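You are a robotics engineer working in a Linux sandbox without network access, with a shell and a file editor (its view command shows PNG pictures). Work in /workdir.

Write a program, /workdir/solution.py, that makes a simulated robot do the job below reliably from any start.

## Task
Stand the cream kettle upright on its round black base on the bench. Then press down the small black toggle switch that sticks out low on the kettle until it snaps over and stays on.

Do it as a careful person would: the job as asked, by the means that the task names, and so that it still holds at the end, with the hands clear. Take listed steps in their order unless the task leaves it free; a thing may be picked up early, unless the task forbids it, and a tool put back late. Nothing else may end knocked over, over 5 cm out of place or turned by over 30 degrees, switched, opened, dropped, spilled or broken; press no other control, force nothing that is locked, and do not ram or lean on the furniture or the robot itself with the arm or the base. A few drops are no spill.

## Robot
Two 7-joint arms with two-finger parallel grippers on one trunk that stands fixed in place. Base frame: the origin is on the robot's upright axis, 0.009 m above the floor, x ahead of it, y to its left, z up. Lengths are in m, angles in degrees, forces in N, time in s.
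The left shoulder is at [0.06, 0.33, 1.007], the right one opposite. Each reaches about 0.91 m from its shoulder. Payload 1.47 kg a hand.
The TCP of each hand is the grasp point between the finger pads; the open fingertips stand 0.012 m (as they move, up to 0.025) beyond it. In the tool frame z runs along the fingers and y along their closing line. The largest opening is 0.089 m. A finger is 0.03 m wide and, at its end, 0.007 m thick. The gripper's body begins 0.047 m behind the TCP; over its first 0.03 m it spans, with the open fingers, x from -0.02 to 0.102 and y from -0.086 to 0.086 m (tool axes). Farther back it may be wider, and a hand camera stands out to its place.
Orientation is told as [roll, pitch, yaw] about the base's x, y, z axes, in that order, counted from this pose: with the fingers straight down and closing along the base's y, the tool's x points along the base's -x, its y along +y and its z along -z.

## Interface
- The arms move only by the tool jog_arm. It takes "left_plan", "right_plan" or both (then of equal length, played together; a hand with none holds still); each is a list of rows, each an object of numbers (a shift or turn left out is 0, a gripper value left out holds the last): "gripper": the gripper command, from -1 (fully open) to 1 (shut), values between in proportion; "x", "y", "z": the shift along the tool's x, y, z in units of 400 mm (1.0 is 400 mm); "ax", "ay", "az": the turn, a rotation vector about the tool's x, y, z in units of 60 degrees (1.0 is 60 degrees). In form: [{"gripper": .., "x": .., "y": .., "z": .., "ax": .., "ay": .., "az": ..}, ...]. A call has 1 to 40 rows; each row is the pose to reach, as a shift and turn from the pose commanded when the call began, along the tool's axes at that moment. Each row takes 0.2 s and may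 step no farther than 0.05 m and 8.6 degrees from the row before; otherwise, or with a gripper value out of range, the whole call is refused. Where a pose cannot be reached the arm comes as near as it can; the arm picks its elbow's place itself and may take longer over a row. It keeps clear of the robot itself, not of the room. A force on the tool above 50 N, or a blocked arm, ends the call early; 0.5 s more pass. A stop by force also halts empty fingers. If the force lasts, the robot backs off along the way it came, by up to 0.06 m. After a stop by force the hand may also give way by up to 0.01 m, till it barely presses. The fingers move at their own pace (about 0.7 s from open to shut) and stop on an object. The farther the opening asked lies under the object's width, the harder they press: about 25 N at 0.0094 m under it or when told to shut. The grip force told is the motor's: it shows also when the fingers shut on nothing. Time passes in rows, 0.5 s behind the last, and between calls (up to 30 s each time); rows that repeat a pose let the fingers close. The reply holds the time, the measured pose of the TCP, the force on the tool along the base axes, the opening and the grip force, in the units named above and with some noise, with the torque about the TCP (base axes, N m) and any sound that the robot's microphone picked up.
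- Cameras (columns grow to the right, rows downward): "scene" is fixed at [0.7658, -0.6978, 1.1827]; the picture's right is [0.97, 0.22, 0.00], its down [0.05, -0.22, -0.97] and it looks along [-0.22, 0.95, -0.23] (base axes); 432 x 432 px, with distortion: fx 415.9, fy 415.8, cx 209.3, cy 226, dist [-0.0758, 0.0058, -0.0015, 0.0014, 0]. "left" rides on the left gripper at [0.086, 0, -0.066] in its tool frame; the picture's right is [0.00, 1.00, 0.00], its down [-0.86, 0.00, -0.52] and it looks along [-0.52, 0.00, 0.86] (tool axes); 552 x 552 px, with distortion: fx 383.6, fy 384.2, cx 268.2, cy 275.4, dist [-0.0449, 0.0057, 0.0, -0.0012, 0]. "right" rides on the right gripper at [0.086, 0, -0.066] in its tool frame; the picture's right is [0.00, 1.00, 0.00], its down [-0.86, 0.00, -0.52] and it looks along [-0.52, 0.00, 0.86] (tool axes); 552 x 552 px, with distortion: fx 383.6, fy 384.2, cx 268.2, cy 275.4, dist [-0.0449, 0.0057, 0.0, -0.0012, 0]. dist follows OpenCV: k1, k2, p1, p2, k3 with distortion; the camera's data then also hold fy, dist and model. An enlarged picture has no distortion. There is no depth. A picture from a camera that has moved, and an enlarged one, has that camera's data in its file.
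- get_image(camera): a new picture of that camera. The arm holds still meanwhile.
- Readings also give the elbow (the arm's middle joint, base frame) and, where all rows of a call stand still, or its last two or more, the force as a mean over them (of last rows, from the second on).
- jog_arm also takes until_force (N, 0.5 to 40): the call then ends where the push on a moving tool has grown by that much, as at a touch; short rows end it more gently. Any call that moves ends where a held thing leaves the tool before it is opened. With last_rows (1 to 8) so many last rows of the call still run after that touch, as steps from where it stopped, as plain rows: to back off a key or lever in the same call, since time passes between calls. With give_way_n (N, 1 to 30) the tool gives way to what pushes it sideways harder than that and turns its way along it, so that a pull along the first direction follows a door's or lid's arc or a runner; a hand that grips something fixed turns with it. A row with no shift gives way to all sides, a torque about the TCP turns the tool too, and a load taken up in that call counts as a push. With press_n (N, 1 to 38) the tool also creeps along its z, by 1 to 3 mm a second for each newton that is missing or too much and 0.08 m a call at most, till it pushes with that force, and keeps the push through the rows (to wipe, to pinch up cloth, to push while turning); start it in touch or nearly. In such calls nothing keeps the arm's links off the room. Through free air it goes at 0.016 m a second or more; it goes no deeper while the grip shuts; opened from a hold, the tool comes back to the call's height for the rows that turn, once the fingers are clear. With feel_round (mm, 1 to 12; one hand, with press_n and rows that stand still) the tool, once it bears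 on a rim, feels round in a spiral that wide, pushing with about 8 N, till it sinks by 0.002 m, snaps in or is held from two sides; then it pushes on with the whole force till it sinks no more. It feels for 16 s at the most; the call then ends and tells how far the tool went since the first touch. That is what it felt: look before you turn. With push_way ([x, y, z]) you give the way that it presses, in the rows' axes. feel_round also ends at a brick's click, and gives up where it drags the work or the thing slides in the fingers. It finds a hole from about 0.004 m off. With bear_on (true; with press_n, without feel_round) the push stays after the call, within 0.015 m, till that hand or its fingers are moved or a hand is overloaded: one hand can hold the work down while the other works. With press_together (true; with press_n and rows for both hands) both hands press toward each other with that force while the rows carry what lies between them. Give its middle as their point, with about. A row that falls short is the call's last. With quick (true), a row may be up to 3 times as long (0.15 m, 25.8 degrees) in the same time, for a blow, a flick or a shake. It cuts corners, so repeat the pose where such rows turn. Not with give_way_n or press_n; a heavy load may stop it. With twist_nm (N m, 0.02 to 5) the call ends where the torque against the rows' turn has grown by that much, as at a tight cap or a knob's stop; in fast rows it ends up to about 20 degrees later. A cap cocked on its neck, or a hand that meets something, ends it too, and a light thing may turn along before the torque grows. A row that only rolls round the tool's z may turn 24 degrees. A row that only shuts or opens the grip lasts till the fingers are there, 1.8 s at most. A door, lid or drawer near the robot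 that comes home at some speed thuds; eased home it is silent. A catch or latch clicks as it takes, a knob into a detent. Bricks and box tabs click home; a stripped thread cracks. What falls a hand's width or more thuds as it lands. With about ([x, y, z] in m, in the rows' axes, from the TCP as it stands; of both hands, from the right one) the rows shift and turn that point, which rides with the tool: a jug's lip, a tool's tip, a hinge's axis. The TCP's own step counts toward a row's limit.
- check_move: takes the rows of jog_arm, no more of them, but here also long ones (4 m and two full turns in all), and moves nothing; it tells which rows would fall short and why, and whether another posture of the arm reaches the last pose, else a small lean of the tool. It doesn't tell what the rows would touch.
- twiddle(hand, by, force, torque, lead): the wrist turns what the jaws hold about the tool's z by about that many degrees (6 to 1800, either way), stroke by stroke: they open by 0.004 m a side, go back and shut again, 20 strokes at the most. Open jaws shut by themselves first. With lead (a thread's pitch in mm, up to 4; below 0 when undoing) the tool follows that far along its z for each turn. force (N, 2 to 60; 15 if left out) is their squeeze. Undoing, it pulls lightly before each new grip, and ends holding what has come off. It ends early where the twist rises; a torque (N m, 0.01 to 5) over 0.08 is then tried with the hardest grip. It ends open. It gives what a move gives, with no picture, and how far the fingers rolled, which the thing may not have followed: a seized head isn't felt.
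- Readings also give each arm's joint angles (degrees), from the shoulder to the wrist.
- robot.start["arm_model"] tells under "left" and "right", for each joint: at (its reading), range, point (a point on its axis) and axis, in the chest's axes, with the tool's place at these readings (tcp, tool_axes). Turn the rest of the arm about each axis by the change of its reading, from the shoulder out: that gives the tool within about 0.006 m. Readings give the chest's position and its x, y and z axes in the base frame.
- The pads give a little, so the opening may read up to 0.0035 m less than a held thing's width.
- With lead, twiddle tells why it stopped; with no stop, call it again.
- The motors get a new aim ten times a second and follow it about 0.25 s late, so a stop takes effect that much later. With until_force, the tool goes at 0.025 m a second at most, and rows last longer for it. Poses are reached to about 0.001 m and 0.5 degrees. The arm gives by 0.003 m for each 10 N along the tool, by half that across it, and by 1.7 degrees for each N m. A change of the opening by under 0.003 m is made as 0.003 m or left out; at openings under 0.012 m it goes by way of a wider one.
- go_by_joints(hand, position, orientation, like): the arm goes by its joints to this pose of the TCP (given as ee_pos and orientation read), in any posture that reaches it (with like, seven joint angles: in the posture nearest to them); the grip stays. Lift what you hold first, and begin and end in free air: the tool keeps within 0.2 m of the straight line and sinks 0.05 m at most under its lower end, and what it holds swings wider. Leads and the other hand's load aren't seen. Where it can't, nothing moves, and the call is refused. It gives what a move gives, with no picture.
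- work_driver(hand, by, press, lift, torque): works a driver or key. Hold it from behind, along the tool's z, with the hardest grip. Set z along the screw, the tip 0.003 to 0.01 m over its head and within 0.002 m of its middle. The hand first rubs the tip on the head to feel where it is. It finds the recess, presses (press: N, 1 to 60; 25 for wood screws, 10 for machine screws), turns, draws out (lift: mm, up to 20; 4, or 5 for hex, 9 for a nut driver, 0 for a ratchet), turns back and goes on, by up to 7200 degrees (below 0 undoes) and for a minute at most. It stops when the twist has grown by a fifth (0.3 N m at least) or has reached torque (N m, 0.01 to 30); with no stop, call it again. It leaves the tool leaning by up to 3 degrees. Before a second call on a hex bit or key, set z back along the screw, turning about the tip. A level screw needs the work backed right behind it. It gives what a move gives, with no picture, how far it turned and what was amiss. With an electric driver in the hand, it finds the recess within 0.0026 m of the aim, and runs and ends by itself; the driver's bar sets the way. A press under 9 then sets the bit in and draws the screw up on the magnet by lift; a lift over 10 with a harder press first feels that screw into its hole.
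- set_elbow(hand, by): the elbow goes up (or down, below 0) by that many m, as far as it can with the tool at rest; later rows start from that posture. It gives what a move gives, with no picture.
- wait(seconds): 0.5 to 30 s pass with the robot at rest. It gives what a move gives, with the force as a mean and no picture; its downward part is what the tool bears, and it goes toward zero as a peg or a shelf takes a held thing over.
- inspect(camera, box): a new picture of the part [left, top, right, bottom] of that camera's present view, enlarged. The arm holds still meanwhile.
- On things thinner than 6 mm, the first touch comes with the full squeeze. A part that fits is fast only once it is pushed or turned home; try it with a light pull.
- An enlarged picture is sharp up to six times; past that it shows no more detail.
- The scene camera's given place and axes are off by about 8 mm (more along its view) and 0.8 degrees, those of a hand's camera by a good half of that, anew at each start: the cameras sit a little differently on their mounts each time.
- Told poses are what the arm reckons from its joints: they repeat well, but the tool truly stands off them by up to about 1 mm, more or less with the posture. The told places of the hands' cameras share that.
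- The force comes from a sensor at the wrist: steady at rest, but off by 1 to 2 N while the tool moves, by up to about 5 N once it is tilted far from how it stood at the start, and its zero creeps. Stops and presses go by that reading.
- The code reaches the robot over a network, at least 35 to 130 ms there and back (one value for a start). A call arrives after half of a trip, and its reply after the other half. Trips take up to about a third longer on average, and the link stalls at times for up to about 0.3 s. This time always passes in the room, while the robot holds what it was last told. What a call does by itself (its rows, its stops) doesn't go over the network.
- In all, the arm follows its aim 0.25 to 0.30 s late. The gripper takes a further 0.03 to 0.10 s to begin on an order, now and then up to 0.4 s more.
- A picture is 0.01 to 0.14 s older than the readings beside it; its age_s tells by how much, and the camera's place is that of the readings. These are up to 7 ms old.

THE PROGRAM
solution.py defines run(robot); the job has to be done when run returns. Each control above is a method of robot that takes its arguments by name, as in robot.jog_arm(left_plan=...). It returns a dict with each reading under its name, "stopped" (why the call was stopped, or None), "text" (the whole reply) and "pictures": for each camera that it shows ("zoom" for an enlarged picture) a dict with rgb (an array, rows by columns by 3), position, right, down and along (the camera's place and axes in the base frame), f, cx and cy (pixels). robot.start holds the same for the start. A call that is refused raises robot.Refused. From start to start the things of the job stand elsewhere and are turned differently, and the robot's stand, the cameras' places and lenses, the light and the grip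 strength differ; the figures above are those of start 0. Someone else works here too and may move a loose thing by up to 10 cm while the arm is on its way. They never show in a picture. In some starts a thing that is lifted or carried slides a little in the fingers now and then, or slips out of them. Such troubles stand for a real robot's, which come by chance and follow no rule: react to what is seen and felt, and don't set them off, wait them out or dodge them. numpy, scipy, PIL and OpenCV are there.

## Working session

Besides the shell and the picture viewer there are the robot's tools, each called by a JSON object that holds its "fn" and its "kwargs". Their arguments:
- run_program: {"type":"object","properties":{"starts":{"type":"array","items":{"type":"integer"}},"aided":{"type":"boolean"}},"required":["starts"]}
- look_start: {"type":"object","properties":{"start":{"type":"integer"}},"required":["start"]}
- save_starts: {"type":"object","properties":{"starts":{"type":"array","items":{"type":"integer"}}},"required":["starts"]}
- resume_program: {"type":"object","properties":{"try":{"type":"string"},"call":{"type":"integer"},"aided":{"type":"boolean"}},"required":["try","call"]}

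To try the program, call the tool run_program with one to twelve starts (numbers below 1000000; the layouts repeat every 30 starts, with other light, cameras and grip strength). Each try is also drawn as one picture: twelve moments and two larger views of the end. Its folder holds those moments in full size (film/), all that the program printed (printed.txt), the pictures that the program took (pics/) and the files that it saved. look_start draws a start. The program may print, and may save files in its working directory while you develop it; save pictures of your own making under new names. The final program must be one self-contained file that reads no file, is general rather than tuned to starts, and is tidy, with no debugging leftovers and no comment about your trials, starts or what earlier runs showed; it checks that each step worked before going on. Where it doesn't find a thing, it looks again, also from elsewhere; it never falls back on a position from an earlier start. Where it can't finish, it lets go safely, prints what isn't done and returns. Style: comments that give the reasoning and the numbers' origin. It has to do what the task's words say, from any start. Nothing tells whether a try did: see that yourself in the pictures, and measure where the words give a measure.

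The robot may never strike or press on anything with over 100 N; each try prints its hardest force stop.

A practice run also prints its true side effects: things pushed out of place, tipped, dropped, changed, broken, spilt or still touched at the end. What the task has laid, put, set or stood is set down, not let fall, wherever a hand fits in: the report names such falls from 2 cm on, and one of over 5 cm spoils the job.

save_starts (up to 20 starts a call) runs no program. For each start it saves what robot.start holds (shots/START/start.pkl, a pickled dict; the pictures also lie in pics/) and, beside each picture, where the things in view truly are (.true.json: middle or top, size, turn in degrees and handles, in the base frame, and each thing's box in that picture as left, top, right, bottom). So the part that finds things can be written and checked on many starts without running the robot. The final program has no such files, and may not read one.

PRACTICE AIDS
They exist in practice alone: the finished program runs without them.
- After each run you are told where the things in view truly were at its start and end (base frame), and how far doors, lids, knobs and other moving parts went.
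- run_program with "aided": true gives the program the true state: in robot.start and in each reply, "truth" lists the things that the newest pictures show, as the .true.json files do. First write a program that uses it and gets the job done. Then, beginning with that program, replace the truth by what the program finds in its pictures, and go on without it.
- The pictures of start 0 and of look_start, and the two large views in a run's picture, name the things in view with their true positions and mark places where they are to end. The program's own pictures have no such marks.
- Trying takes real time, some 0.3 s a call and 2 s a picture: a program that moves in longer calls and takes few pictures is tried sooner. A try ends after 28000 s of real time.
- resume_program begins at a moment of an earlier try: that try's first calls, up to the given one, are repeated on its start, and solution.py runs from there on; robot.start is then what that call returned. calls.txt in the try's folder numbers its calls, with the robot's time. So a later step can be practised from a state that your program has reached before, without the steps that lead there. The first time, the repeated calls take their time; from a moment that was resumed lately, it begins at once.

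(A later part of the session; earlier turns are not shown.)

```bash
cd /workdir && ls -la . src dev runs && cat src/a_head.py
```

```text
.:
total 40
drwxr-xr-x  8 agent agent 4096 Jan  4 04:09 .
drwxr-xr-x 22 root  root  4096 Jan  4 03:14 ..
drwxr-xr-x  2 agent agent 4096 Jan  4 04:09 dev
drwxr-xr-x  2 agent agent 4096 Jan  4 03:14 pics
drwxr-xr-x 11 agent agent 4096 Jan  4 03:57 runs
drwxr-xr-x 32 agent agent 4096 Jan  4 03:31 shots
-rw-r--r--  1 agent agent 6159 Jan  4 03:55 solution.py
drwxr-xr-x  2 agent agent 4096 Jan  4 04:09 src
drwxr-xr-x  3 agent agent 4096 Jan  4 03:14 start0

dev:
total 4736
drwxr-xr-x 2 agent agent    4096 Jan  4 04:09 .
drwxr-xr-x 8 agent agent    4096 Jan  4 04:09 ..
-rw-r--r-- 1 agent agent     515 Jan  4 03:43 cam.py
-rw-r--r-- 1 agent agent    1080 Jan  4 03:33 e1.py
-rw-r--r-- 1 agent agent    1158 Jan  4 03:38 e2.py
-rw-r--r-- 1 agent agent     953 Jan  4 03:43 e3.py
-rw-r--r-- 1 agent agent    1372 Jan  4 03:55 e4.py
-rw-r--r-- 1 agent agent    8762 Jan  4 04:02 fitdims.py
-rw-r--r-- 1 agent agent    4787 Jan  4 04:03 lib.py
-rw-r--r-- 1 agent agent 2288345 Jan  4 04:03 m1.png
-rw-r--r-- 1 agent agent 2490766 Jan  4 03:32 m2.png
-rw-r--r-- 1 agent agent     558 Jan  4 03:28 mont.py
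-rw-r--r-- 1 agent agent     976 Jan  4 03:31 overview.py
-rw-r--r-- 1 agent agent     743 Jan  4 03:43 rect.py
-rw-r--r-- 1 agent agent    1290 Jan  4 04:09 tv.py

runs:
total 44
drwxr-xr-x 11 agent agent 4096 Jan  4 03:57 .
drwxr-xr-x  8 agent agent 4096 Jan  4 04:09 ..
drwxr-xr-x  4 agent agent 4096 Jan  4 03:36 003_start1
drwxr-xr-x  4 agent agent 4096 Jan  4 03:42 004_start2
drwxr-xr-x  4 agent agent 4096 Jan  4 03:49 005_start2
drwxr-xr-x  4 agent agent 4096 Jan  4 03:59 006_start0
drwxr-xr-x  4 agent agent 4096 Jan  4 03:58 006_start14
drwxr-xr-x  4 agent agent 4096 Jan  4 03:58 006_start21
drwxr-xr-x  4 agent agent 4096 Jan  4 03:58 006_start25
drwxr-xr-x  4 agent agent 4096 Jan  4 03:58 006_start5
drwxr-xr-x  4 agent agent 4096 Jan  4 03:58 006_start8

src:
total 48
drwxr-xr-x 2 agent agent  4096 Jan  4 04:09 .
drwxr-xr-x 8 agent agent  4096 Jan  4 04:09 ..
-rw-r--r-- 1 agent agent  5703 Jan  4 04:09 a_head.py
-rw-r--r-- 1 agent agent  7772 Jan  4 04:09 b_arm.py
-rw-r--r-- 1 agent agent 21754 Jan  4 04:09 c_vision.py
"""Stand the kettle on its base, then press its switch down.

The kettle weighs about 14 N and a hand squeezes with about 25 N, so a grip on
the upright of the handle lets it swing.  The hand therefore comes in level from
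the side and pinches the handle's top bar from above and below, close to the
body: the lever is short, and the lower finger carries the kettle like a hook.

That grip needs the handle to lie across the arm, so a small planner picks the
hand, the side and the turn in which the kettle is set down, with stops on the
bench where one carry can't do it.  Kettle and base are found by fitting their
black outlines to the pictures of all three cameras; the same fit works out how
each camera really sits on its mount.

Lengths are in m, forces in N and angles in degrees, unless a comment says otherwise.
"""
from collections import namedtuple

import cv2
import numpy as np
from scipy.interpolate import CubicSpline
from scipy.ndimage import map_coordinates, maximum_filter
from scipy.spatial.transform import Rotation

HANDS = ("left", "right")
CAMERAS = HANDS + ("scene",)
UP = np.array([0.0, 0.0, 1.0])

# Shape of the kettle, measured from calibrated pictures.  Its frame has the origin
# in the middle of the foot, z up and x toward the handle.
FOOT_RADIUS = 0.078
BAND_TOP = 0.0145                           # the black band round the foot ends here
TOP_RADIUS, BODY_TOP = 0.0605, 0.193        # the cream body is a cone up to here
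LID_MIDDLE, LID_AXES = np.array([0, 0, 0.1978]), np.array([0.0584, 0.0584, 0.0067])
KNOB_MIDDLE, KNOB_AXES = np.array([-0.0128, 0, 0.2211]), np.array([0.0114, 0.0114, 0.0038])
KETTLE_HEIGHT, KETTLE_SPAN = 0.225, 0.138   # top of the knob; outside of the handle
TUBE_RADIUS = 0.0112
HANDLE_LINE = CubicSpline(                  # middle line of the handle, from the top down
    [0, 0.028, 0.052, 0.073, 0.115, 0.152, 0.174, 0.194, 0.217],
    [[0.0614, 0, 0.1743], [0.0966, 0, 0.1775], [0.1122, 0, 0.1704], [0.1194, 0, 0.1597],
     [0.1236, 0, 0.1129], [0.1257, 0, 0.0699], [0.1216, 0, 0.0551], [0.1088, 0, 0.0438],
     [0.0774, 0, 0.0356]], bc_type="natural")
GAUGE_BEARINGS, GAUGE_HEIGHTS = (-112.3, -92.0), (0.0311, 0.1425)   # the dark water gauge
SWITCH_BEARING = -60.0                      # from the handle
SWITCH_PIVOT = (0.072, 0.022)               # radius and height
SWITCH_TRAVEL = 14.0                        # from off to on
PADDLE_RADII, PADDLE_HALF_WIDTH = (0.099, 0.1255), 0.0124
PADDLE_OUTLINE = (0.0184, 0.0218)           # heights of the outline of its rounded edges
PADDLE_TOP = 0.0255

# The base is a dish whose floor is as wide as the kettle's foot.
BASE_RADIUS, BASE_OUTLINE_TOP = 0.0895, 0.0206
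BASE_RIM, BASE_FLOOR = 0.023, 0.0166

# Work bench height.  It only centres the search; the fit then measures the real one.
USUAL_BENCH = 0.85


class Trouble(Exception):
    """A step did not work, but the job may go on after a new look."""


class GiveUp(Exception):
    """The job can't be finished."""


# ---------------------------------------------------------------- geometry

def unit(v):
    return v / (np.linalg.norm(v, axis=-1, keepdims=True) + 1e-12)


def heading(degrees):
    """Level unit vectors at these bearings."""
    a = np.radians(degrees)
    return np.stack([np.cos(a), np.sin(a), np.zeros_like(a)], axis=-1)


def bearing(v):
    return np.degrees(np.arctan2(v[..., 1], v[..., 0]))


def level_norm(v):
    return np.hypot(v[..., 0], v[..., 1])


def wrap(degrees):
    return (degrees + 180.0) % 360.0 - 180.0


def turn(axis, degrees):
    return Rotation.from_rotvec(np.multiply.outer(degrees, axis), degrees=True).as_matrix()


def body_radius(height):
    return FOOT_RADIUS + (TOP_RADIUS - FOOT_RADIUS) * (height - BAND_TOP) / (BODY_TOP - BAND_TOP)


class Pose(namedtuple("Pose", "p R")):
    """A place and axes (as columns)."""

    def __matmul__(self, other):
        return Pose(self.p + self.R @ other.p, self.R @ other.R)

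    def inverse(self):
        return Pose(-self.R.T @ self.p, self.R.T)

    def apply(self, points):
        return points @ self.R.T + self.p

    def shifted(self, by):
        return Pose(self.p + by, self.R)

    def backed(self, by):
        """This tool pose, drawn back along its fingers."""
        return self.shifted(-by * self.R[:, 2])

    def turn_to(self, other):
        """Rotation vector to the other pose, in this one's axes."""
        return Rotation.from_matrix(self.R.T @ other.R).as_rotvec(degrees=True)

    def toward(self, other, share):
        part = Rotation.from_rotvec(share * self.turn_to(other), degrees=True).as_matrix()
        return Pose(self.p + share * (other.p - self.p), self.R @ part)

    @property
    def yaw(self):
        return float(bearing(self.R[:, 0]))

    @property
    def tilt(self):
        return float(np.degrees(np.arccos(min(1.0, self.R[2, 2]))))


def upright(place, yaw):
    return Pose(np.array(place, float), turn(UP, yaw))


def tool_axes(course, dip, roll=0.0):
    """Fingers along this bearing and dipped by so much; at roll 0 the camera is on top."""
    down, ahead = np.sin(np.radians(dip)), np.cos(np.radians(dip))
    z = ahead * heading(course) - down * UP
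    x = down * heading(course) + ahead * UP
    return np.column_stack([x, np.cross(z, x), z]) @ turn(UP, roll)


def fill_in(poses, step, swing):
    """The way through these poses in steps of at most this length and turn, without the first."""
    way = []
    for a, b in zip(poses, poses[1:]):
        count = max(np.linalg.norm(b.p - a.p) / step, np.linalg.norm(a.turn_to(b)) / swing)
        count = max(1, int(np.ceil(count - 1e-6)))
        way += [a.toward(b, (i + 1) / count) for i in range(count)]
    return way
```

```bash
cd /workdir && cat src/b_arm.py
```

```text
# ---------------------------------------------------------------- the arms

FINGERS_DOWN = np.diag([-1.0, 1.0, -1.0])   # the tool's axes at orientation [0, 0, 0]
FULL_OPENING = 0.089
FINGERTIP = 0.025                           # shut fingers end this far beyond the TCP

# Balls that cover the hand, as x, y, z in the tool frame and radius: the gripper's
# body, the wrist behind it and the camera.  Sizes are from the robot's description.
HAND_BALLS = np.array([[0, 0, -0.085, 0.05], [0, 0, -0.135, 0.052], [0, 0, -0.19, 0.05],
                       [0, 0, -0.245, 0.055], [0.088, 0, -0.07, 0.028], [0.055, 0, -0.1, 0.025]])
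# The same for one finger and its links, with y counted from the pad.
FINGER_BALLS = np.array([[x, y, z, r] for x in (-0.008, 0.008) for y, z, r in
                         [(0.004, 0.016, 0.011), (0.006, 0.002, 0.012), (0.011, -0.014, 0.015),
                          (0.022, -0.032, 0.02), (0.03, -0.055, 0.02)]])
LINK_RADIUS = 0.065


class Chain:
    """Kinematics of one arm, for many postures at once.  Joint angles are in radians."""

    def __init__(self, start, hand):
        model = start["arm_model"][hand]
        chest = Pose(np.array(start["chest position"]), np.array(start["chest axes"]).T)
        self.rest = np.radians(model["at"])
        self.low, self.high = np.radians(model["range"]).T
        self.points = chest.apply(np.array(model["point"]))
        self.axes = unit(np.array(model["axis"]) @ chest.R.T)
        axes = Rotation.from_matrix(chest.R @ np.array(model["tool_axes"]).T).as_matrix()
        self.tool = Pose(chest.apply(np.array(model["tcp"])), axes)
        self.shoulder, elbow, wrist = self.points[[1, 3, 5]]
        self.stretch = np.linalg.norm(elbow - self.shoulder) + np.linalg.norm(wrist - elbow)
        offset = self.tool.inverse().apply(wrist)
        self.wrist_back, self.wrist_aside = -offset[2], np.hypot(offset[0], offset[1])

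    def forward(self, q):
        """TCP, tool axes, and each joint's point and axis."""
        R, shift = np.tile(np.eye(3), (len(q), 1, 1)), np.zeros((len(q), 3))
        points, axes = [], []
        for point, axis, angle in zip(self.points, self.axes, (q - self.rest).T):
            points.append(R @ point + shift)
            axes.append(R @ axis)
            cross = np.cross(np.eye(3), axis)
            R = R @ (np.eye(3) + np.multiply.outer(np.sin(angle), cross)
                     + np.multiply.outer(1 - np.cos(angle), cross @ cross))
            shift = points[-1] - R @ point
        return R @ self.tool.p + shift, R @ self.tool.R, np.stack(points, 1), np.stack(axes, 1)

    def solve(self, q, pose, rounds):
        """Least joint motion toward a pose, which is also how the robot jogs.  Tells which got there."""
        for _ in range(rounds):
            tcp, R, points, axes = self.forward(q)
            twist = Rotation.from_matrix(pose.R @ R.transpose(0, 2, 1)).as_rotvec()
            error = np.hstack([pose.p - tcp, 0.3 * twist])      # a radian counts as 0.3 m
            J = np.concatenate([np.cross(axes, tcp[:, None] - points), 0.3 * axes], axis=2)
            pull = np.linalg.solve(J.transpose(0, 2, 1) @ J + 1e-4 * np.eye(6), error[..., None])
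            move = (J @ pull)[..., 0]
            move /= np.maximum(1.0, np.abs(move).max(axis=1, keepdims=True) / 0.5)
            q = np.clip(q + move, self.low, self.high)
        return q, np.linalg.norm(error, axis=1) < 0.001

    def joint_room(self, q):
        """Degrees to the nearest end of a joint's range."""
        return np.degrees(np.minimum(q - self.low, self.high - q).min(axis=-1))

    def spare_reach(self, tcp, along):
        """How much farther the arm could stretch with the TCP here and the fingers along this way."""
        span = tcp - self.wrist_back * along - self.shoulder
        ahead = np.sum(span * along, axis=-1)
        aside = np.sqrt(np.maximum(np.sum(span * span, axis=-1) - ahead ** 2, 0.0))
        return self.stretch - np.hypot(ahead, aside - self.wrist_aside)

    def balls(self, q, opening=FULL_OPENING):
        """Middles and radii of balls that cover the arm: links first, then the hand, then the fingers."""
        tcp, R, points, _ = self.forward(q)
        shoulder, elbow, wrist = points[:, 1], points[:, 3], points[:, 5]
        links = [shoulder + s * (elbow - shoulder) for s in (0.0, 0.33, 0.67)]
        links += [elbow + s * (wrist - elbow) for s in np.linspace(0, 1, 6)]
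        finger = FINGER_BALLS + [0, opening / 2, 0, 0]
        hand = np.vstack([HAND_BALLS, finger, finger * [1, -1, 1, 1]])
        middles = np.concatenate([np.stack(links, 1), tcp[:, None] + hand[:, :3] @ R.transpose(0, 2, 1)], 1)
        return middles, np.concatenate([np.full(len(links), LINK_RADIUS), hand[:, 3]])


class Arm:
    """One arm: its latest readings and its moves, by poses in the base frame."""

    def __init__(self, robot, hand, readings):
        self.robot, self.hand, self.readings = robot, hand, readings
        self.chain = Chain(robot.start, hand)
        self.side = 1.0 if hand == "left" else -1.0
        self.aim = self.pose                # rows count from the pose last commanded

    def read(self, name):
        return np.array(self.readings[f"{self.hand}_{name}"], float)

    @property
    def pose(self):
        R = Rotation.from_euler("xyz", self.read("orientation"), degrees=True).as_matrix()
        return Pose(self.read("ee_pos"), R @ FINGERS_DOWN)

    @property
    def joints(self):
        return np.radians(self.read("joint angles"))

    def balls(self):
        middles, radii = self.chain.balls(self.joints[None], float(self.read("width")))
        return middles[0], radii

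    def feel(self):
        """Force and torque on the tool at rest."""
        self.readings.update(self.robot.wait(seconds=0.5))
        return self.read("contact_force"), self.read("torque")

    def play(self, way, opening=None, **options):
        """One row for each pose.  True if the arm got to the last one."""
        for first in range(0, len(way), 40):
            part, rows = way[first:first + 40], []
            for pose in part:
                # jog_arm counts in units of 0.4 m and 60 degrees.
                values = np.r_[self.aim.R.T @ (pose.p - self.aim.p) / 0.4, self.aim.turn_to(pose) / 60]
                rows.append(dict(zip(("x", "y", "z", "ax", "ay", "az"), values.tolist())))
                if opening is not None:
                    rows[-1]["gripper"] = 1 - 2 * opening / FULL_OPENING
            self.readings.update(self.robot.jog_arm(**{f"{self.hand}_plan": rows}, **options))
            # A full load bends the arm by about 5 mm and 2 degrees; more means it fell short.
            if (self.readings["stopped"] or np.linalg.norm(self.pose.p - part[-1].p) > 0.012
                    or np.linalg.norm(self.pose.turn_to(part[-1])) > 5):
                self.aim = self.pose
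                return False
            self.aim = part[-1]
        return True

    def move(self, *poses, step=0.03, swing=6.0, **options):
        return self.play(fill_in([self.aim, *poses], step, swing), **options)

    def set_fingers(self, opening):
        self.play([self.aim] * 4, opening)

    def swing_to(self, pose, posture):
        """Go by the joints, through free air.  False if the robot finds no such way."""
        orientation = Rotation.from_matrix(pose.R @ FINGERS_DOWN).as_euler("xyz", degrees=True)
        try:
            self.readings.update(self.robot.go_by_joints(
                hand=self.hand, position=pose.p.tolist(), orientation=orientation.tolist(),
                like=np.degrees(posture).tolist()))
        except self.robot.Refused:
            return False
        self.aim = self.pose
        return np.linalg.norm(self.aim.p - pose.p) < 0.01
```

```bash
cd /workdir && cat src/c_vision.py
```

```text
# ---------------------------------------------------------------- seeing

class View:
    """One picture, with the balls that cover the robot's arms in it."""

    def __init__(self, picture, camera, arms):
        self.camera = CAMERAS.index(camera)
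        axes = np.column_stack([picture[name] for name in ("right", "down", "along")])
        self.told = self.pose = Pose(np.array(picture["position"]), Rotation.from_matrix(axes).as_matrix())
        self.focal = np.array([picture["f"], picture.get("fy", picture["f"])])
        self.middle = np.array([picture["cx"], picture["cy"]])
        self.lens = picture.get("dist", np.zeros(5))
        rgb = cv2.GaussianBlur(np.asarray(picture["rgb"], np.float32), (0, 0), 0.7)
        self.size = np.array(rgb.shape[1::-1])
        # The light differs, so all levels are shares of the picture's white, which is the bench.
        rgb /= max(np.percentile(rgb.mean(axis=2), 95), 1.0)
        self.grey = rgb.mean(axis=2)
        self.dark = np.clip((0.55 - rgb.max(axis=2)) / 0.2, 0, 1)
        self.pale = np.clip((rgb.min(axis=2) - 0.3) / 0.15, 0, 1)
        middles, radii = (np.concatenate(part) for part in zip(*(arm.balls() for arm in arms)))
        # A hand camera sits among the balls of its own hand, which don't hide anything from it.
        keep = self.told.inverse().apply(middles)[:, 2] > radii + 0.005
        self.middles, self.radii = middles[keep], radii[keep]

    def mount(self, error):
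        """Correct the told camera pose by a shift and a turn (radians) in its own axes."""
        self.pose = self.told @ Pose(error[:3], Rotation.from_rotvec(error[3:]).as_matrix())

    def project(self, points):
        """Pixels and depths."""
        local = (points - self.pose.p) @ self.pose.R
        depth = np.maximum(local[..., 2], 1e-3)
        x, y = np.clip(local[..., 0] / depth, -2, 2), np.clip(local[..., 1] / depth, -2, 2)
        k1, k2, p1, p2, k3 = self.lens
        r2 = x * x + y * y
        gain = 1 + r2 * (k1 + r2 * (k2 + r2 * k3))
        bent = np.stack([x * gain + 2 * p1 * x * y + p2 * (r2 + 2 * x * x),
                         y * gain + p1 * (r2 + 2 * y * y) + 2 * p2 * x * y], axis=-1)
        return bent * self.focal + self.middle, depth

    def in_frame(self, pixels, depth):
        return (depth > 0.04) & np.all((pixels > 4) & (pixels < self.size - 5), axis=-1)

    def robot_depth(self):
        """For each pixel, the depth of the robot's part in it."""
        image = np.full(self.grey.shape, np.inf, np.float32)
        pixels, depths = self.project(self.middles)
        for i in np.argsort(-depths):
            radius = self.radii[i] * self.focal[0] / depths[i]
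            cv2.circle(image, tuple(pixels[i].astype(int).tolist()), int(radius), float(depths[i]), -1)
        return image

    def shares(self, image, points, robot_depth, shown=True):
        """Mean of an image over the points of the last axis that show, and their share of all."""
        pixels, depth = self.project(points)
        column, row = np.moveaxis(np.clip(np.rint(pixels), 0, self.size - 1).astype(int), -1, 0)
        shown = shown & self.in_frame(pixels, depth) & (depth < robot_depth[row, column])
        return (image[row, column] * shown).sum(-1) / np.maximum(shown.sum(-1), 1), shown.mean(-1)


def behind_balls(points, eye, middles, radii):
    rays, spans = unit(points - eye), middles - eye
    along = rays @ spans.T
    miss2 = np.sum(spans * spans, axis=1) - along ** 2
    nearer = along < np.linalg.norm(points - eye, axis=1)[:, None] - radii / 2
    return np.any((miss2 < radii ** 2) & (along > 0) & nearer, axis=1)


def behind_body(points, eye):
    """Which points the kettle's body hides; all in the kettle's frame."""
    way = points[..., None, :] + np.linspace(0.005, 0.35, 48)[:, None] * unit(eye - points)[..., None, :]
    height = way[..., 2]
    inside = (level_norm(way) < body_radius(height) - 0.001) & (height > 0) & (height < LID_MIDDLE[2])
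    return inside.any(axis=-1)


def paddle_point(radius, aside, height, angle):
    """A point of the switch in the kettle's frame, with the switch turned down by this angle."""
    pivot = np.array([SWITCH_PIVOT[0], 0.0, SWITCH_PIVOT[1]])
    points = np.stack(np.broadcast_arrays(radius, aside, height), axis=-1)
    return ((points - pivot) @ turn([0, 1, 0], angle).T + pivot) @ turn(UP, SWITCH_BEARING).T


# Points on an edge between black and light, the edge's direction, and the way to its light side.
Edges = namedtuple("Edges", "points along outward part")
ROUND, TELLTALE, PADDLE, BASE = range(4)    # parts: those that don't show the kettle's turn, those that do, ...


def join_edges(pieces):
    return Edges(*(np.concatenate(column) for column in zip(*pieces)))


def pick_edges(edges, keep):
    return Edges(*(column[keep] for column in edges))


def edge_piece(points, along, outward, part, keep=True):
    points, along, outward = np.broadcast_arrays(points, along, outward)
    edges = Edges(points, unit(along), unit(outward), np.full(len(points), part))
    return pick_edges(edges, np.broadcast_to(keep, len(points)))


def dome_edges(middle, axes, eye, count):
    """The upper half of an ellipsoid's outline."""
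    sight = (eye - middle) / axes
    distance = np.linalg.norm(sight)
    side = unit(np.cross(sight, UP))
    top = np.cross(side, sight / distance)
    angle = np.linspace(0, np.pi, count)[:, None]
    outward = np.cos(angle) * side + np.sin(angle) * top
    along = np.cos(angle) * top - np.sin(angle) * side
    points = middle + axes * (sight / distance ** 2 + np.sqrt(1 - distance ** -2) * outward)
    return edge_piece(points, axes * along, axes * outward, ROUND, points[:, 0] > -0.04)    # not by the spout


def kettle_edges(eye, switch, over_base):
    """The outlines of the kettle's black parts as seen from the eye; all in the kettle's frame."""
    def faces(points, least):
        return np.sum(unit(eye - points) * heading(bearing(points)), axis=1) > least

    ring = heading(np.arange(0, 360, 4.0))
    foot = FOOT_RADIUS * ring
    pieces = [edge_piece(foot + BAND_TOP * UP, np.cross(UP, ring), UP, ROUND, faces(foot, 0.1)),
              dome_edges(LID_MIDDLE, LID_AXES, eye, 25), dome_edges(KNOB_MIDDLE, KNOB_AXES, eye, 7)]
    if not over_base:                       # there the foot is black on black
        pieces.append(edge_piece(foot - 0.0006 * ring, np.cross(UP, ring), -UP, ROUND, faces(foot, 0.1)))

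    places = np.linspace(0.006, 0.211, 50)
    line, along = HANDLE_LINE(places), unit(HANDLE_LINE(places, 1))
    across = np.cross(along, unit(eye - line))
    for outward in (unit(across), -unit(across)):
        pieces.append(edge_piece(line + TUBE_RADIUS * outward, along, outward, TELLTALE,
                                 np.linalg.norm(across, axis=1) > 0.6))     # not where seen end on

    heights = np.linspace(GAUGE_HEIGHTS[0] + 0.009, GAUGE_HEIGHTS[1] - 0.009, 10)[:, None]
    for angle, sign in zip(GAUGE_BEARINGS, (-1, 1)):
        points = body_radius(heights) * heading(angle) + heights * UP
        pieces.append(edge_piece(points, points[-1] - points[0], sign * heading(angle + 90), TELLTALE,
                                 faces(points, 0.35)))

    (near, far), half = PADDLE_RADII, PADDLE_HALF_WIDTH
    corners = np.array([[near, -half], [far, -half], [far, half], [near, half]])
    for a, b in zip(corners, corners[1:]):
        ends = paddle_point(*np.array([a, b]).T, PADDLE_OUTLINE[0], switch)
        outward = unit(np.cross(ends[1] - ends[0], UP))
        lower = (eye - ends[0]) @ outward > 0
        flat = a + np.linspace(0.2, 0.8, 6)[:, None] * (b - a)
        points = paddle_point(*flat.T, PADDLE_OUTLINE[0 if lower else 1], switch)
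        pieces.append(edge_piece(points, ends[1] - ends[0], outward + (-UP if lower else UP), PADDLE))
    return join_edges(pieces)


def base_edges(base, eye):
    """The base's outline: its lower edge toward the eye and its upper edge beyond."""
    ring = heading(np.arange(0, 360, 3.0))
    points = base + BASE_RADIUS * ring
    front = (np.sum((eye - points) * ring, axis=1) > 0)[:, None]
    return edge_piece(points + np.where(front, 0, BASE_OUTLINE_TOP) * UP, np.cross(UP, ring),
                      ring + np.where(front, -UP, UP), BASE)


def match_edges(view, edges, reach):
    """Look across each edge, this many m either way, for a step from black to light.

    Gives the distance to the step in pixels (nan for none), how that distance changes as the
    point moves, the pixels to a metre, and whether the background is light enough to tell.
    """
    pixels, depth = view.project(edges.points)
    slopes = np.stack([view.project(edges.points + 1e-4 * axis)[0] - pixels for axis in np.eye(3)], 2) / 1e-4
    along = np.einsum("nij,nj->ni", slopes, edges.along)
    normal = unit(np.stack([along[:, 1], -along[:, 0]], axis=1))
    gradient = np.einsum("ni,nij->nj", normal, slopes)
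    sign = np.sign(np.sum(gradient * edges.outward, axis=1))[:, None]
    normal, gradient = sign * normal, sign * gradient
    scale = view.focal[0] / depth
    span = max(2.0, reach * np.median(scale))

    steps = np.arange(-np.ceil(span) - 2, np.ceil(span) + 2.1, 0.5)
    probes = pixels[:, None] + steps[:, None] * normal[:, None]
    profile = map_coordinates(view.grey, [probes[..., 1], probes[..., 0]], order=1, mode="nearest")
    rise, inner, outer, steps = profile[:, 6:-2] - profile[:, 2:-6], profile[:, :-8], profile[:, 8:], steps[4:-4]
    peak = (rise >= np.roll(rise, 1, 1)) & (rise >= np.roll(rise, -1, 1)) & (rise > 0.06)
    peak[:, [0, -1]] = False
    score = rise * (peak & (inner < 0.7 * outer) & (inner < 0.6)) * np.exp(-0.5 * (steps / span) ** 2)
    index, best = np.arange(len(pixels)), np.clip(score.argmax(axis=1), 1, len(steps) - 2)
    before, at, after = (rise[index, best + k] for k in (-1, 0, 1))
    offset = steps[best] + 0.25 * (before - after) / np.minimum(before - 2 * at + after, -1e-6)
    found = score[index, best] > 0
    return np.where(found, offset, np.nan), gradient, scale, found | (outer[:, len(steps) // 2] > 0.4)


class Estimate:
    """Where the things are and how the cameras sit, with the covariance of it all.

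    Shifts are in m and turns in radians.  The kettle has a place, a lean about x and y, and a yaw.
    """
    BASE, KETTLE, SWITCH, SIZE = slice(18, 21), slice(21, 27), 27, 28

    def __init__(self):
        self.x = np.zeros(self.SIZE)
        self.x[[20, 23]] = USUAL_BENCH
        # The mounts' errors are those in the robot's description, largest along the view.
        hand, scene = [0.0025, 0.0025, 0.006] + [0.006] * 3, [0.005, 0.005, 0.01] + [0.009] * 3
        self.cov = np.diag(np.square(2 * hand + scene + [0.02] * 3 + [1.0] * 7))
        self.hits, self.tested = np.zeros(4), np.zeros(4)

    def copy(self):
        other = Estimate()
        other.x, other.cov = self.x.copy(), self.cov.copy()
        return other

    @property
    def base(self):
        """Middle of the base's underside."""
        return self.x[self.BASE].copy()

    @property
    def bench(self):
        return self.base[2]

    @property
    def kettle(self):
        place, lean, yaw = np.split(self.x[self.KETTLE].copy(), [3, 5])
        return Pose(place, Rotation.from_rotvec([*lean, 0]).as_matrix() @ turn(UP, np.degrees(yaw[0])))

    @property
    def switch(self):
        return np.degrees(self.x[self.SWITCH])

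    def forget(self, first, values, spreads):
        """Start anew on these unknowns, with these guesses."""
        index = np.arange(first, first + len(values))
        self.cov[index, :] = self.cov[:, index] = 0
        self.x[index], self.cov[index, index] = values, np.square(spreads)

    def guess_kettle(self, pose, lean=0.03):
        slant = np.cross(UP, pose.R[:, 2])
        yaw = bearing(Rotation.from_rotvec(-slant).apply(pose.R[:, 0]))
        self.forget(self.KETTLE.start, [*pose.p, *slant[:2], np.radians(yaw)], [0.03, 0.03, 0.01, lean, lean, 0.3])

    def guess_base(self, place):
        self.forget(self.BASE.start, place[:2], [0.03, 0.03])

    def guess_switch(self, angle, spread):
        self.forget(self.SWITCH, [np.radians(angle)], [np.radians(spread)])

    def stand_level(self, height):
        """Take in that the kettle stands level, this high over the bench."""
        H = np.zeros((3, self.SIZE))
        H[0, [23, 20]], H[1, 24], H[2, 25] = (1, -1), 1, 1
        gain = self.cov @ H.T @ np.linalg.inv(H @ self.cov @ H.T + np.diag(np.square([0.0004, 0.002, 0.002])))
        self.x = self.x + gain @ ([height, 0, 0] - H @ self.x)
        self.cov = self.cov - gain @ H @ self.cov

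    def mount(self, views):
        for view in views:
            view.mount(self.x[6 * view.camera:6 * view.camera + 6])

    def edges(self, view, with_kettle, with_base):
        """The edges that this view should show."""
        kettle, pieces = self.kettle, []
        eye = kettle.inverse().apply(view.pose.p)
        if with_kettle:
            over_base = with_base and level_norm(kettle.p - self.base) < BASE_RADIUS + FOOT_RADIUS
            own = kettle_edges(eye, self.switch, over_base)
            pieces.append(Edges(kettle.apply(own.points), own.along @ kettle.R.T, own.outward @ kettle.R.T, own.part))
        if with_base:
            pieces.append(base_edges(self.base, view.pose.p))
        edges = join_edges(pieces)
        edges = pick_edges(edges, view.in_frame(*view.project(edges.points)))
        hidden = behind_balls(edges.points, view.pose.p, view.middles, view.radii)
        if with_kettle:
            hidden |= behind_body(kettle.inverse().apply(edges.points), eye)
        return pick_edges(edges, ~hidden)

    def fit(self, views, with_kettle=True, with_base=True):
        """Pull the outlines onto the pictures' edges, first from far and then ever more closely."""
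        # Each picture also has errors of its own: the arm stands off its told pose by up to
        # 1 mm, and blur or glare moves all edges to one side by a fraction of a pixel.
        own_spread = np.array([0.0005] * 3 + [0.001] * 3 + [0.3])
        count = self.SIZE + 7 * len(views)
        prior = np.diag(np.r_[np.zeros(self.SIZE), np.tile(own_spread ** -2, len(views))])
        prior[:self.SIZE, :self.SIZE] = np.linalg.inv(self.cov)
        start = np.r_[self.x, np.zeros(count - self.SIZE)]
        state = start.copy()
        for reach in (0.02, 0.016, 0.012, 0.008, 0.005, 0.003, 0.002, 0.002):
            normal, pull = prior.copy(), prior @ (start - state)
            self.hits[:] = self.tested[:] = 0
            kettle = self.kettle
            for i, view in enumerate(views):
                mount, own = 6 * view.camera, self.SIZE + 7 * i
                view.mount(state[mount:mount + 6] + state[own:own + 6])
                edges = self.edges(view, with_kettle, with_base)
                if len(edges.points) < 8:
                    continue
                offset, gradient, scale, testable = match_edges(view, edges, reach)
                offset = offset - state[own + 6]
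                self.tested += np.bincount(edges.part, testable, 4)
                self.hits += np.bincount(edges.part, np.abs(offset) < np.maximum(1.0, 0.0012 * scale), 4)

                J = np.zeros((len(offset), count))
                on_base = (edges.part == BASE)[:, None]
                J[:, self.BASE] = gradient * on_base
                J[:, self.KETTLE] = np.hstack([gradient, np.cross(edges.points - kettle.p, gradient)]) * ~on_base
                lever = edges.points - kettle.apply(paddle_point(SWITCH_PIVOT[0], 0, SWITCH_PIVOT[1], 0))
                hinge = kettle.R @ heading(SWITCH_BEARING + 90)
                J[:, self.SWITCH] = np.cross(lever, gradient) @ hinge * (edges.part == PADDLE)
                J[:, mount:mount + 6] = J[:, own:own + 6] = -np.hstack(
                    [gradient @ view.pose.R, np.cross(edges.points - view.pose.p, gradient) @ view.pose.R])
                J[:, own + 6] = 1

                # Edges are good to about 0.3 pixels and the model to 0.3 mm.  Neighbours err alike,
                # so four count as one, and those far off count little.
                spread = np.hypot(0.3, max(0.0003, (reach - 0.002) / 3) * scale)
                offset = np.nan_to_num(offset, nan=1e6)
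                weight = (offset < 1e5) / (spread ** 2 + offset ** 2 / 2) / 4
                normal += J.T @ (weight[:, None] * J)
                pull += J.T @ (weight * offset)
            state += np.linalg.solve(normal, pull)
            self.x = state[:self.SIZE].copy()
        self.cov = np.linalg.inv(normal)[:self.SIZE, :self.SIZE]
        return self

    def support(self, *parts):
        """Share of these parts' edges that the last fit found; a handful of edges proves little."""
        return self.hits[list(parts)].sum() / (self.tested[list(parts)].sum() + 3 * len(parts) + 3)

    # Right fits find nine tenths of their edges, wrong ones less than half.
    def shows_kettle(self):
        return min(self.support(ROUND), self.support(TELLTALE, PADDLE)) > 0.6

    def shows_base(self):
        return self.support(BASE) > 0.6


def best_cells(score_of, bench, count):
    """The best few separate places on the bench within the arms' reach, on a 1 cm grid."""
    x, y = np.meshgrid(np.arange(0.1, 1.15, 0.01), np.arange(-1.1, 1.1, 0.01), indexing="ij")
    cells = np.stack([x, y, np.full_like(x, bench)], axis=-1)
    score = score_of(cells.reshape(-1, 1, 3)).reshape(x.shape)
    peaks = np.flatnonzero((score == maximum_filter(score, size=7)) & (score > 0))
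    return cells.reshape(-1, 3)[peaks[np.argsort(-score.flat[peaks])[:count]]]


def kettle_guesses(views, height):
    """Likely poses of the kettle: a pale body between a black lid and a black foot, then its handle."""
    depths = [view.robot_depth() for view in views]

    def place_score(cells):
        total = 0.0
        for view, depth in zip(views, depths):
            front = heading(bearing(view.pose.p - cells) + np.linspace(-55, 55, 5))
            body = np.concatenate([cells + body_radius(h) * front + h * UP for h in (0.04, 0.1, 0.165)], 1)
            lid = cells + 0.035 * heading(np.arange(0, 360, 60.0)) + (LID_MIDDLE[2] + LID_AXES[2]) * UP
            # The band is thin, so it may lie a few pixels off.
            near_dark = cv2.dilate(view.dark, np.ones((9, 9), np.uint8))
            parts = [view.shares(view.pale, body, depth), view.shares(view.dark, lid, depth),
                     view.shares(near_dark, cells + FOOT_RADIUS * front + BAND_TOP / 2 * UP, depth)]
            total = total + sum(shown * np.log(np.clip(mean, 0.05, 0.8) / 0.4) for mean, shown in parts)
        return total

    yaws = np.arange(0, 360, 5.0)
    marks = np.vstack([HANDLE_LINE(np.linspace(0.015, 0.2, 16)),
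                       paddle_point(np.array([0.105, 0.112, 0.119]), 0, SWITCH_PIVOT[1], 0),
                       [body_radius(h) * heading(GAUGE_BEARINGS[1] - 5) + h * UP for h in (0.05, 0.09, 0.13)]])
    marks = marks @ turn(UP, yaws).transpose(0, 2, 1)
    for place in best_cells(place_score, height, 4):
        score = 0.0
        for view, depth in zip(views, depths):
            near_dark = cv2.dilate(view.dark, np.ones((5, 5), np.uint8))
            mean, shown = view.shares(near_dark, place + marks, depth, ~behind_body(marks, view.pose.p - place))
            score = score + shown * (mean - 0.4)
        peaks = np.flatnonzero(score == maximum_filter(score, size=7, mode="wrap"))
        for i in peaks[np.argsort(-score[peaks])[:3]]:
            yield upright(place, yaws[i])


def base_guesses(views, bench, kettle):
    """Likely places of the base: a black disc with a light ring round it."""
    ring = heading(np.arange(0, 360, 30.0))

    def score(cells):
        total = 0.0
        for view in views:
            depth = view.robot_depth()
            clear = ~behind_body(kettle.inverse().apply(cells + BASE_FLOOR * UP), kettle.inverse().apply(view.pose.p))
            parts = [view.shares(view.dark, cells + (BASE_RADIUS - 0.015) * ring + BASE_FLOOR * UP, depth, clear),
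                     view.shares(1 - view.dark, cells + (BASE_RADIUS + 0.025) * ring + BASE_FLOOR * UP, depth, clear)]
            total = total + sum(shown * np.log(np.clip(mean, 0.05, 1) / 0.55) for mean, shown in parts)
        return total

    return best_cells(score, bench, 4)


def locate(known, views, expected):
    """Fit kettle and base to these views, or None.

    Either thing may have been moved since the last look, so its last place (expected for the
    kettle) is only the first guess, and the whole bench is searched where that doesn't fit.
    """
    def attempt(kettle, base):
        estimate = known.copy()
        estimate.guess_kettle(kettle)
        estimate.guess_base(known.base if base is None else base)
        return estimate.fit(views, with_base=base is not None)

    def kettle_candidates():
        if expected is not None:
            yield expected
        for rise in (0.0, BASE_FLOOR, -0.015):
            known.mount(views)
            yield from list(kettle_guesses(views, known.bench + rise))

    def base_candidates(kettle):
        known.mount(views)
        yield from base_guesses(views, known.bench, kettle)
        yield kettle.p

    for guess in kettle_candidates():
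        estimate = attempt(guess, None if expected is None else known.base)
        if not estimate.shows_kettle():
            continue
        if estimate.shows_base():
            return estimate
        kettle = estimate.kettle
        for base in base_candidates(kettle):
            estimate = attempt(kettle, base)
            if estimate.shows_kettle() and estimate.shows_base():
                return estimate
        return None
    return None
```

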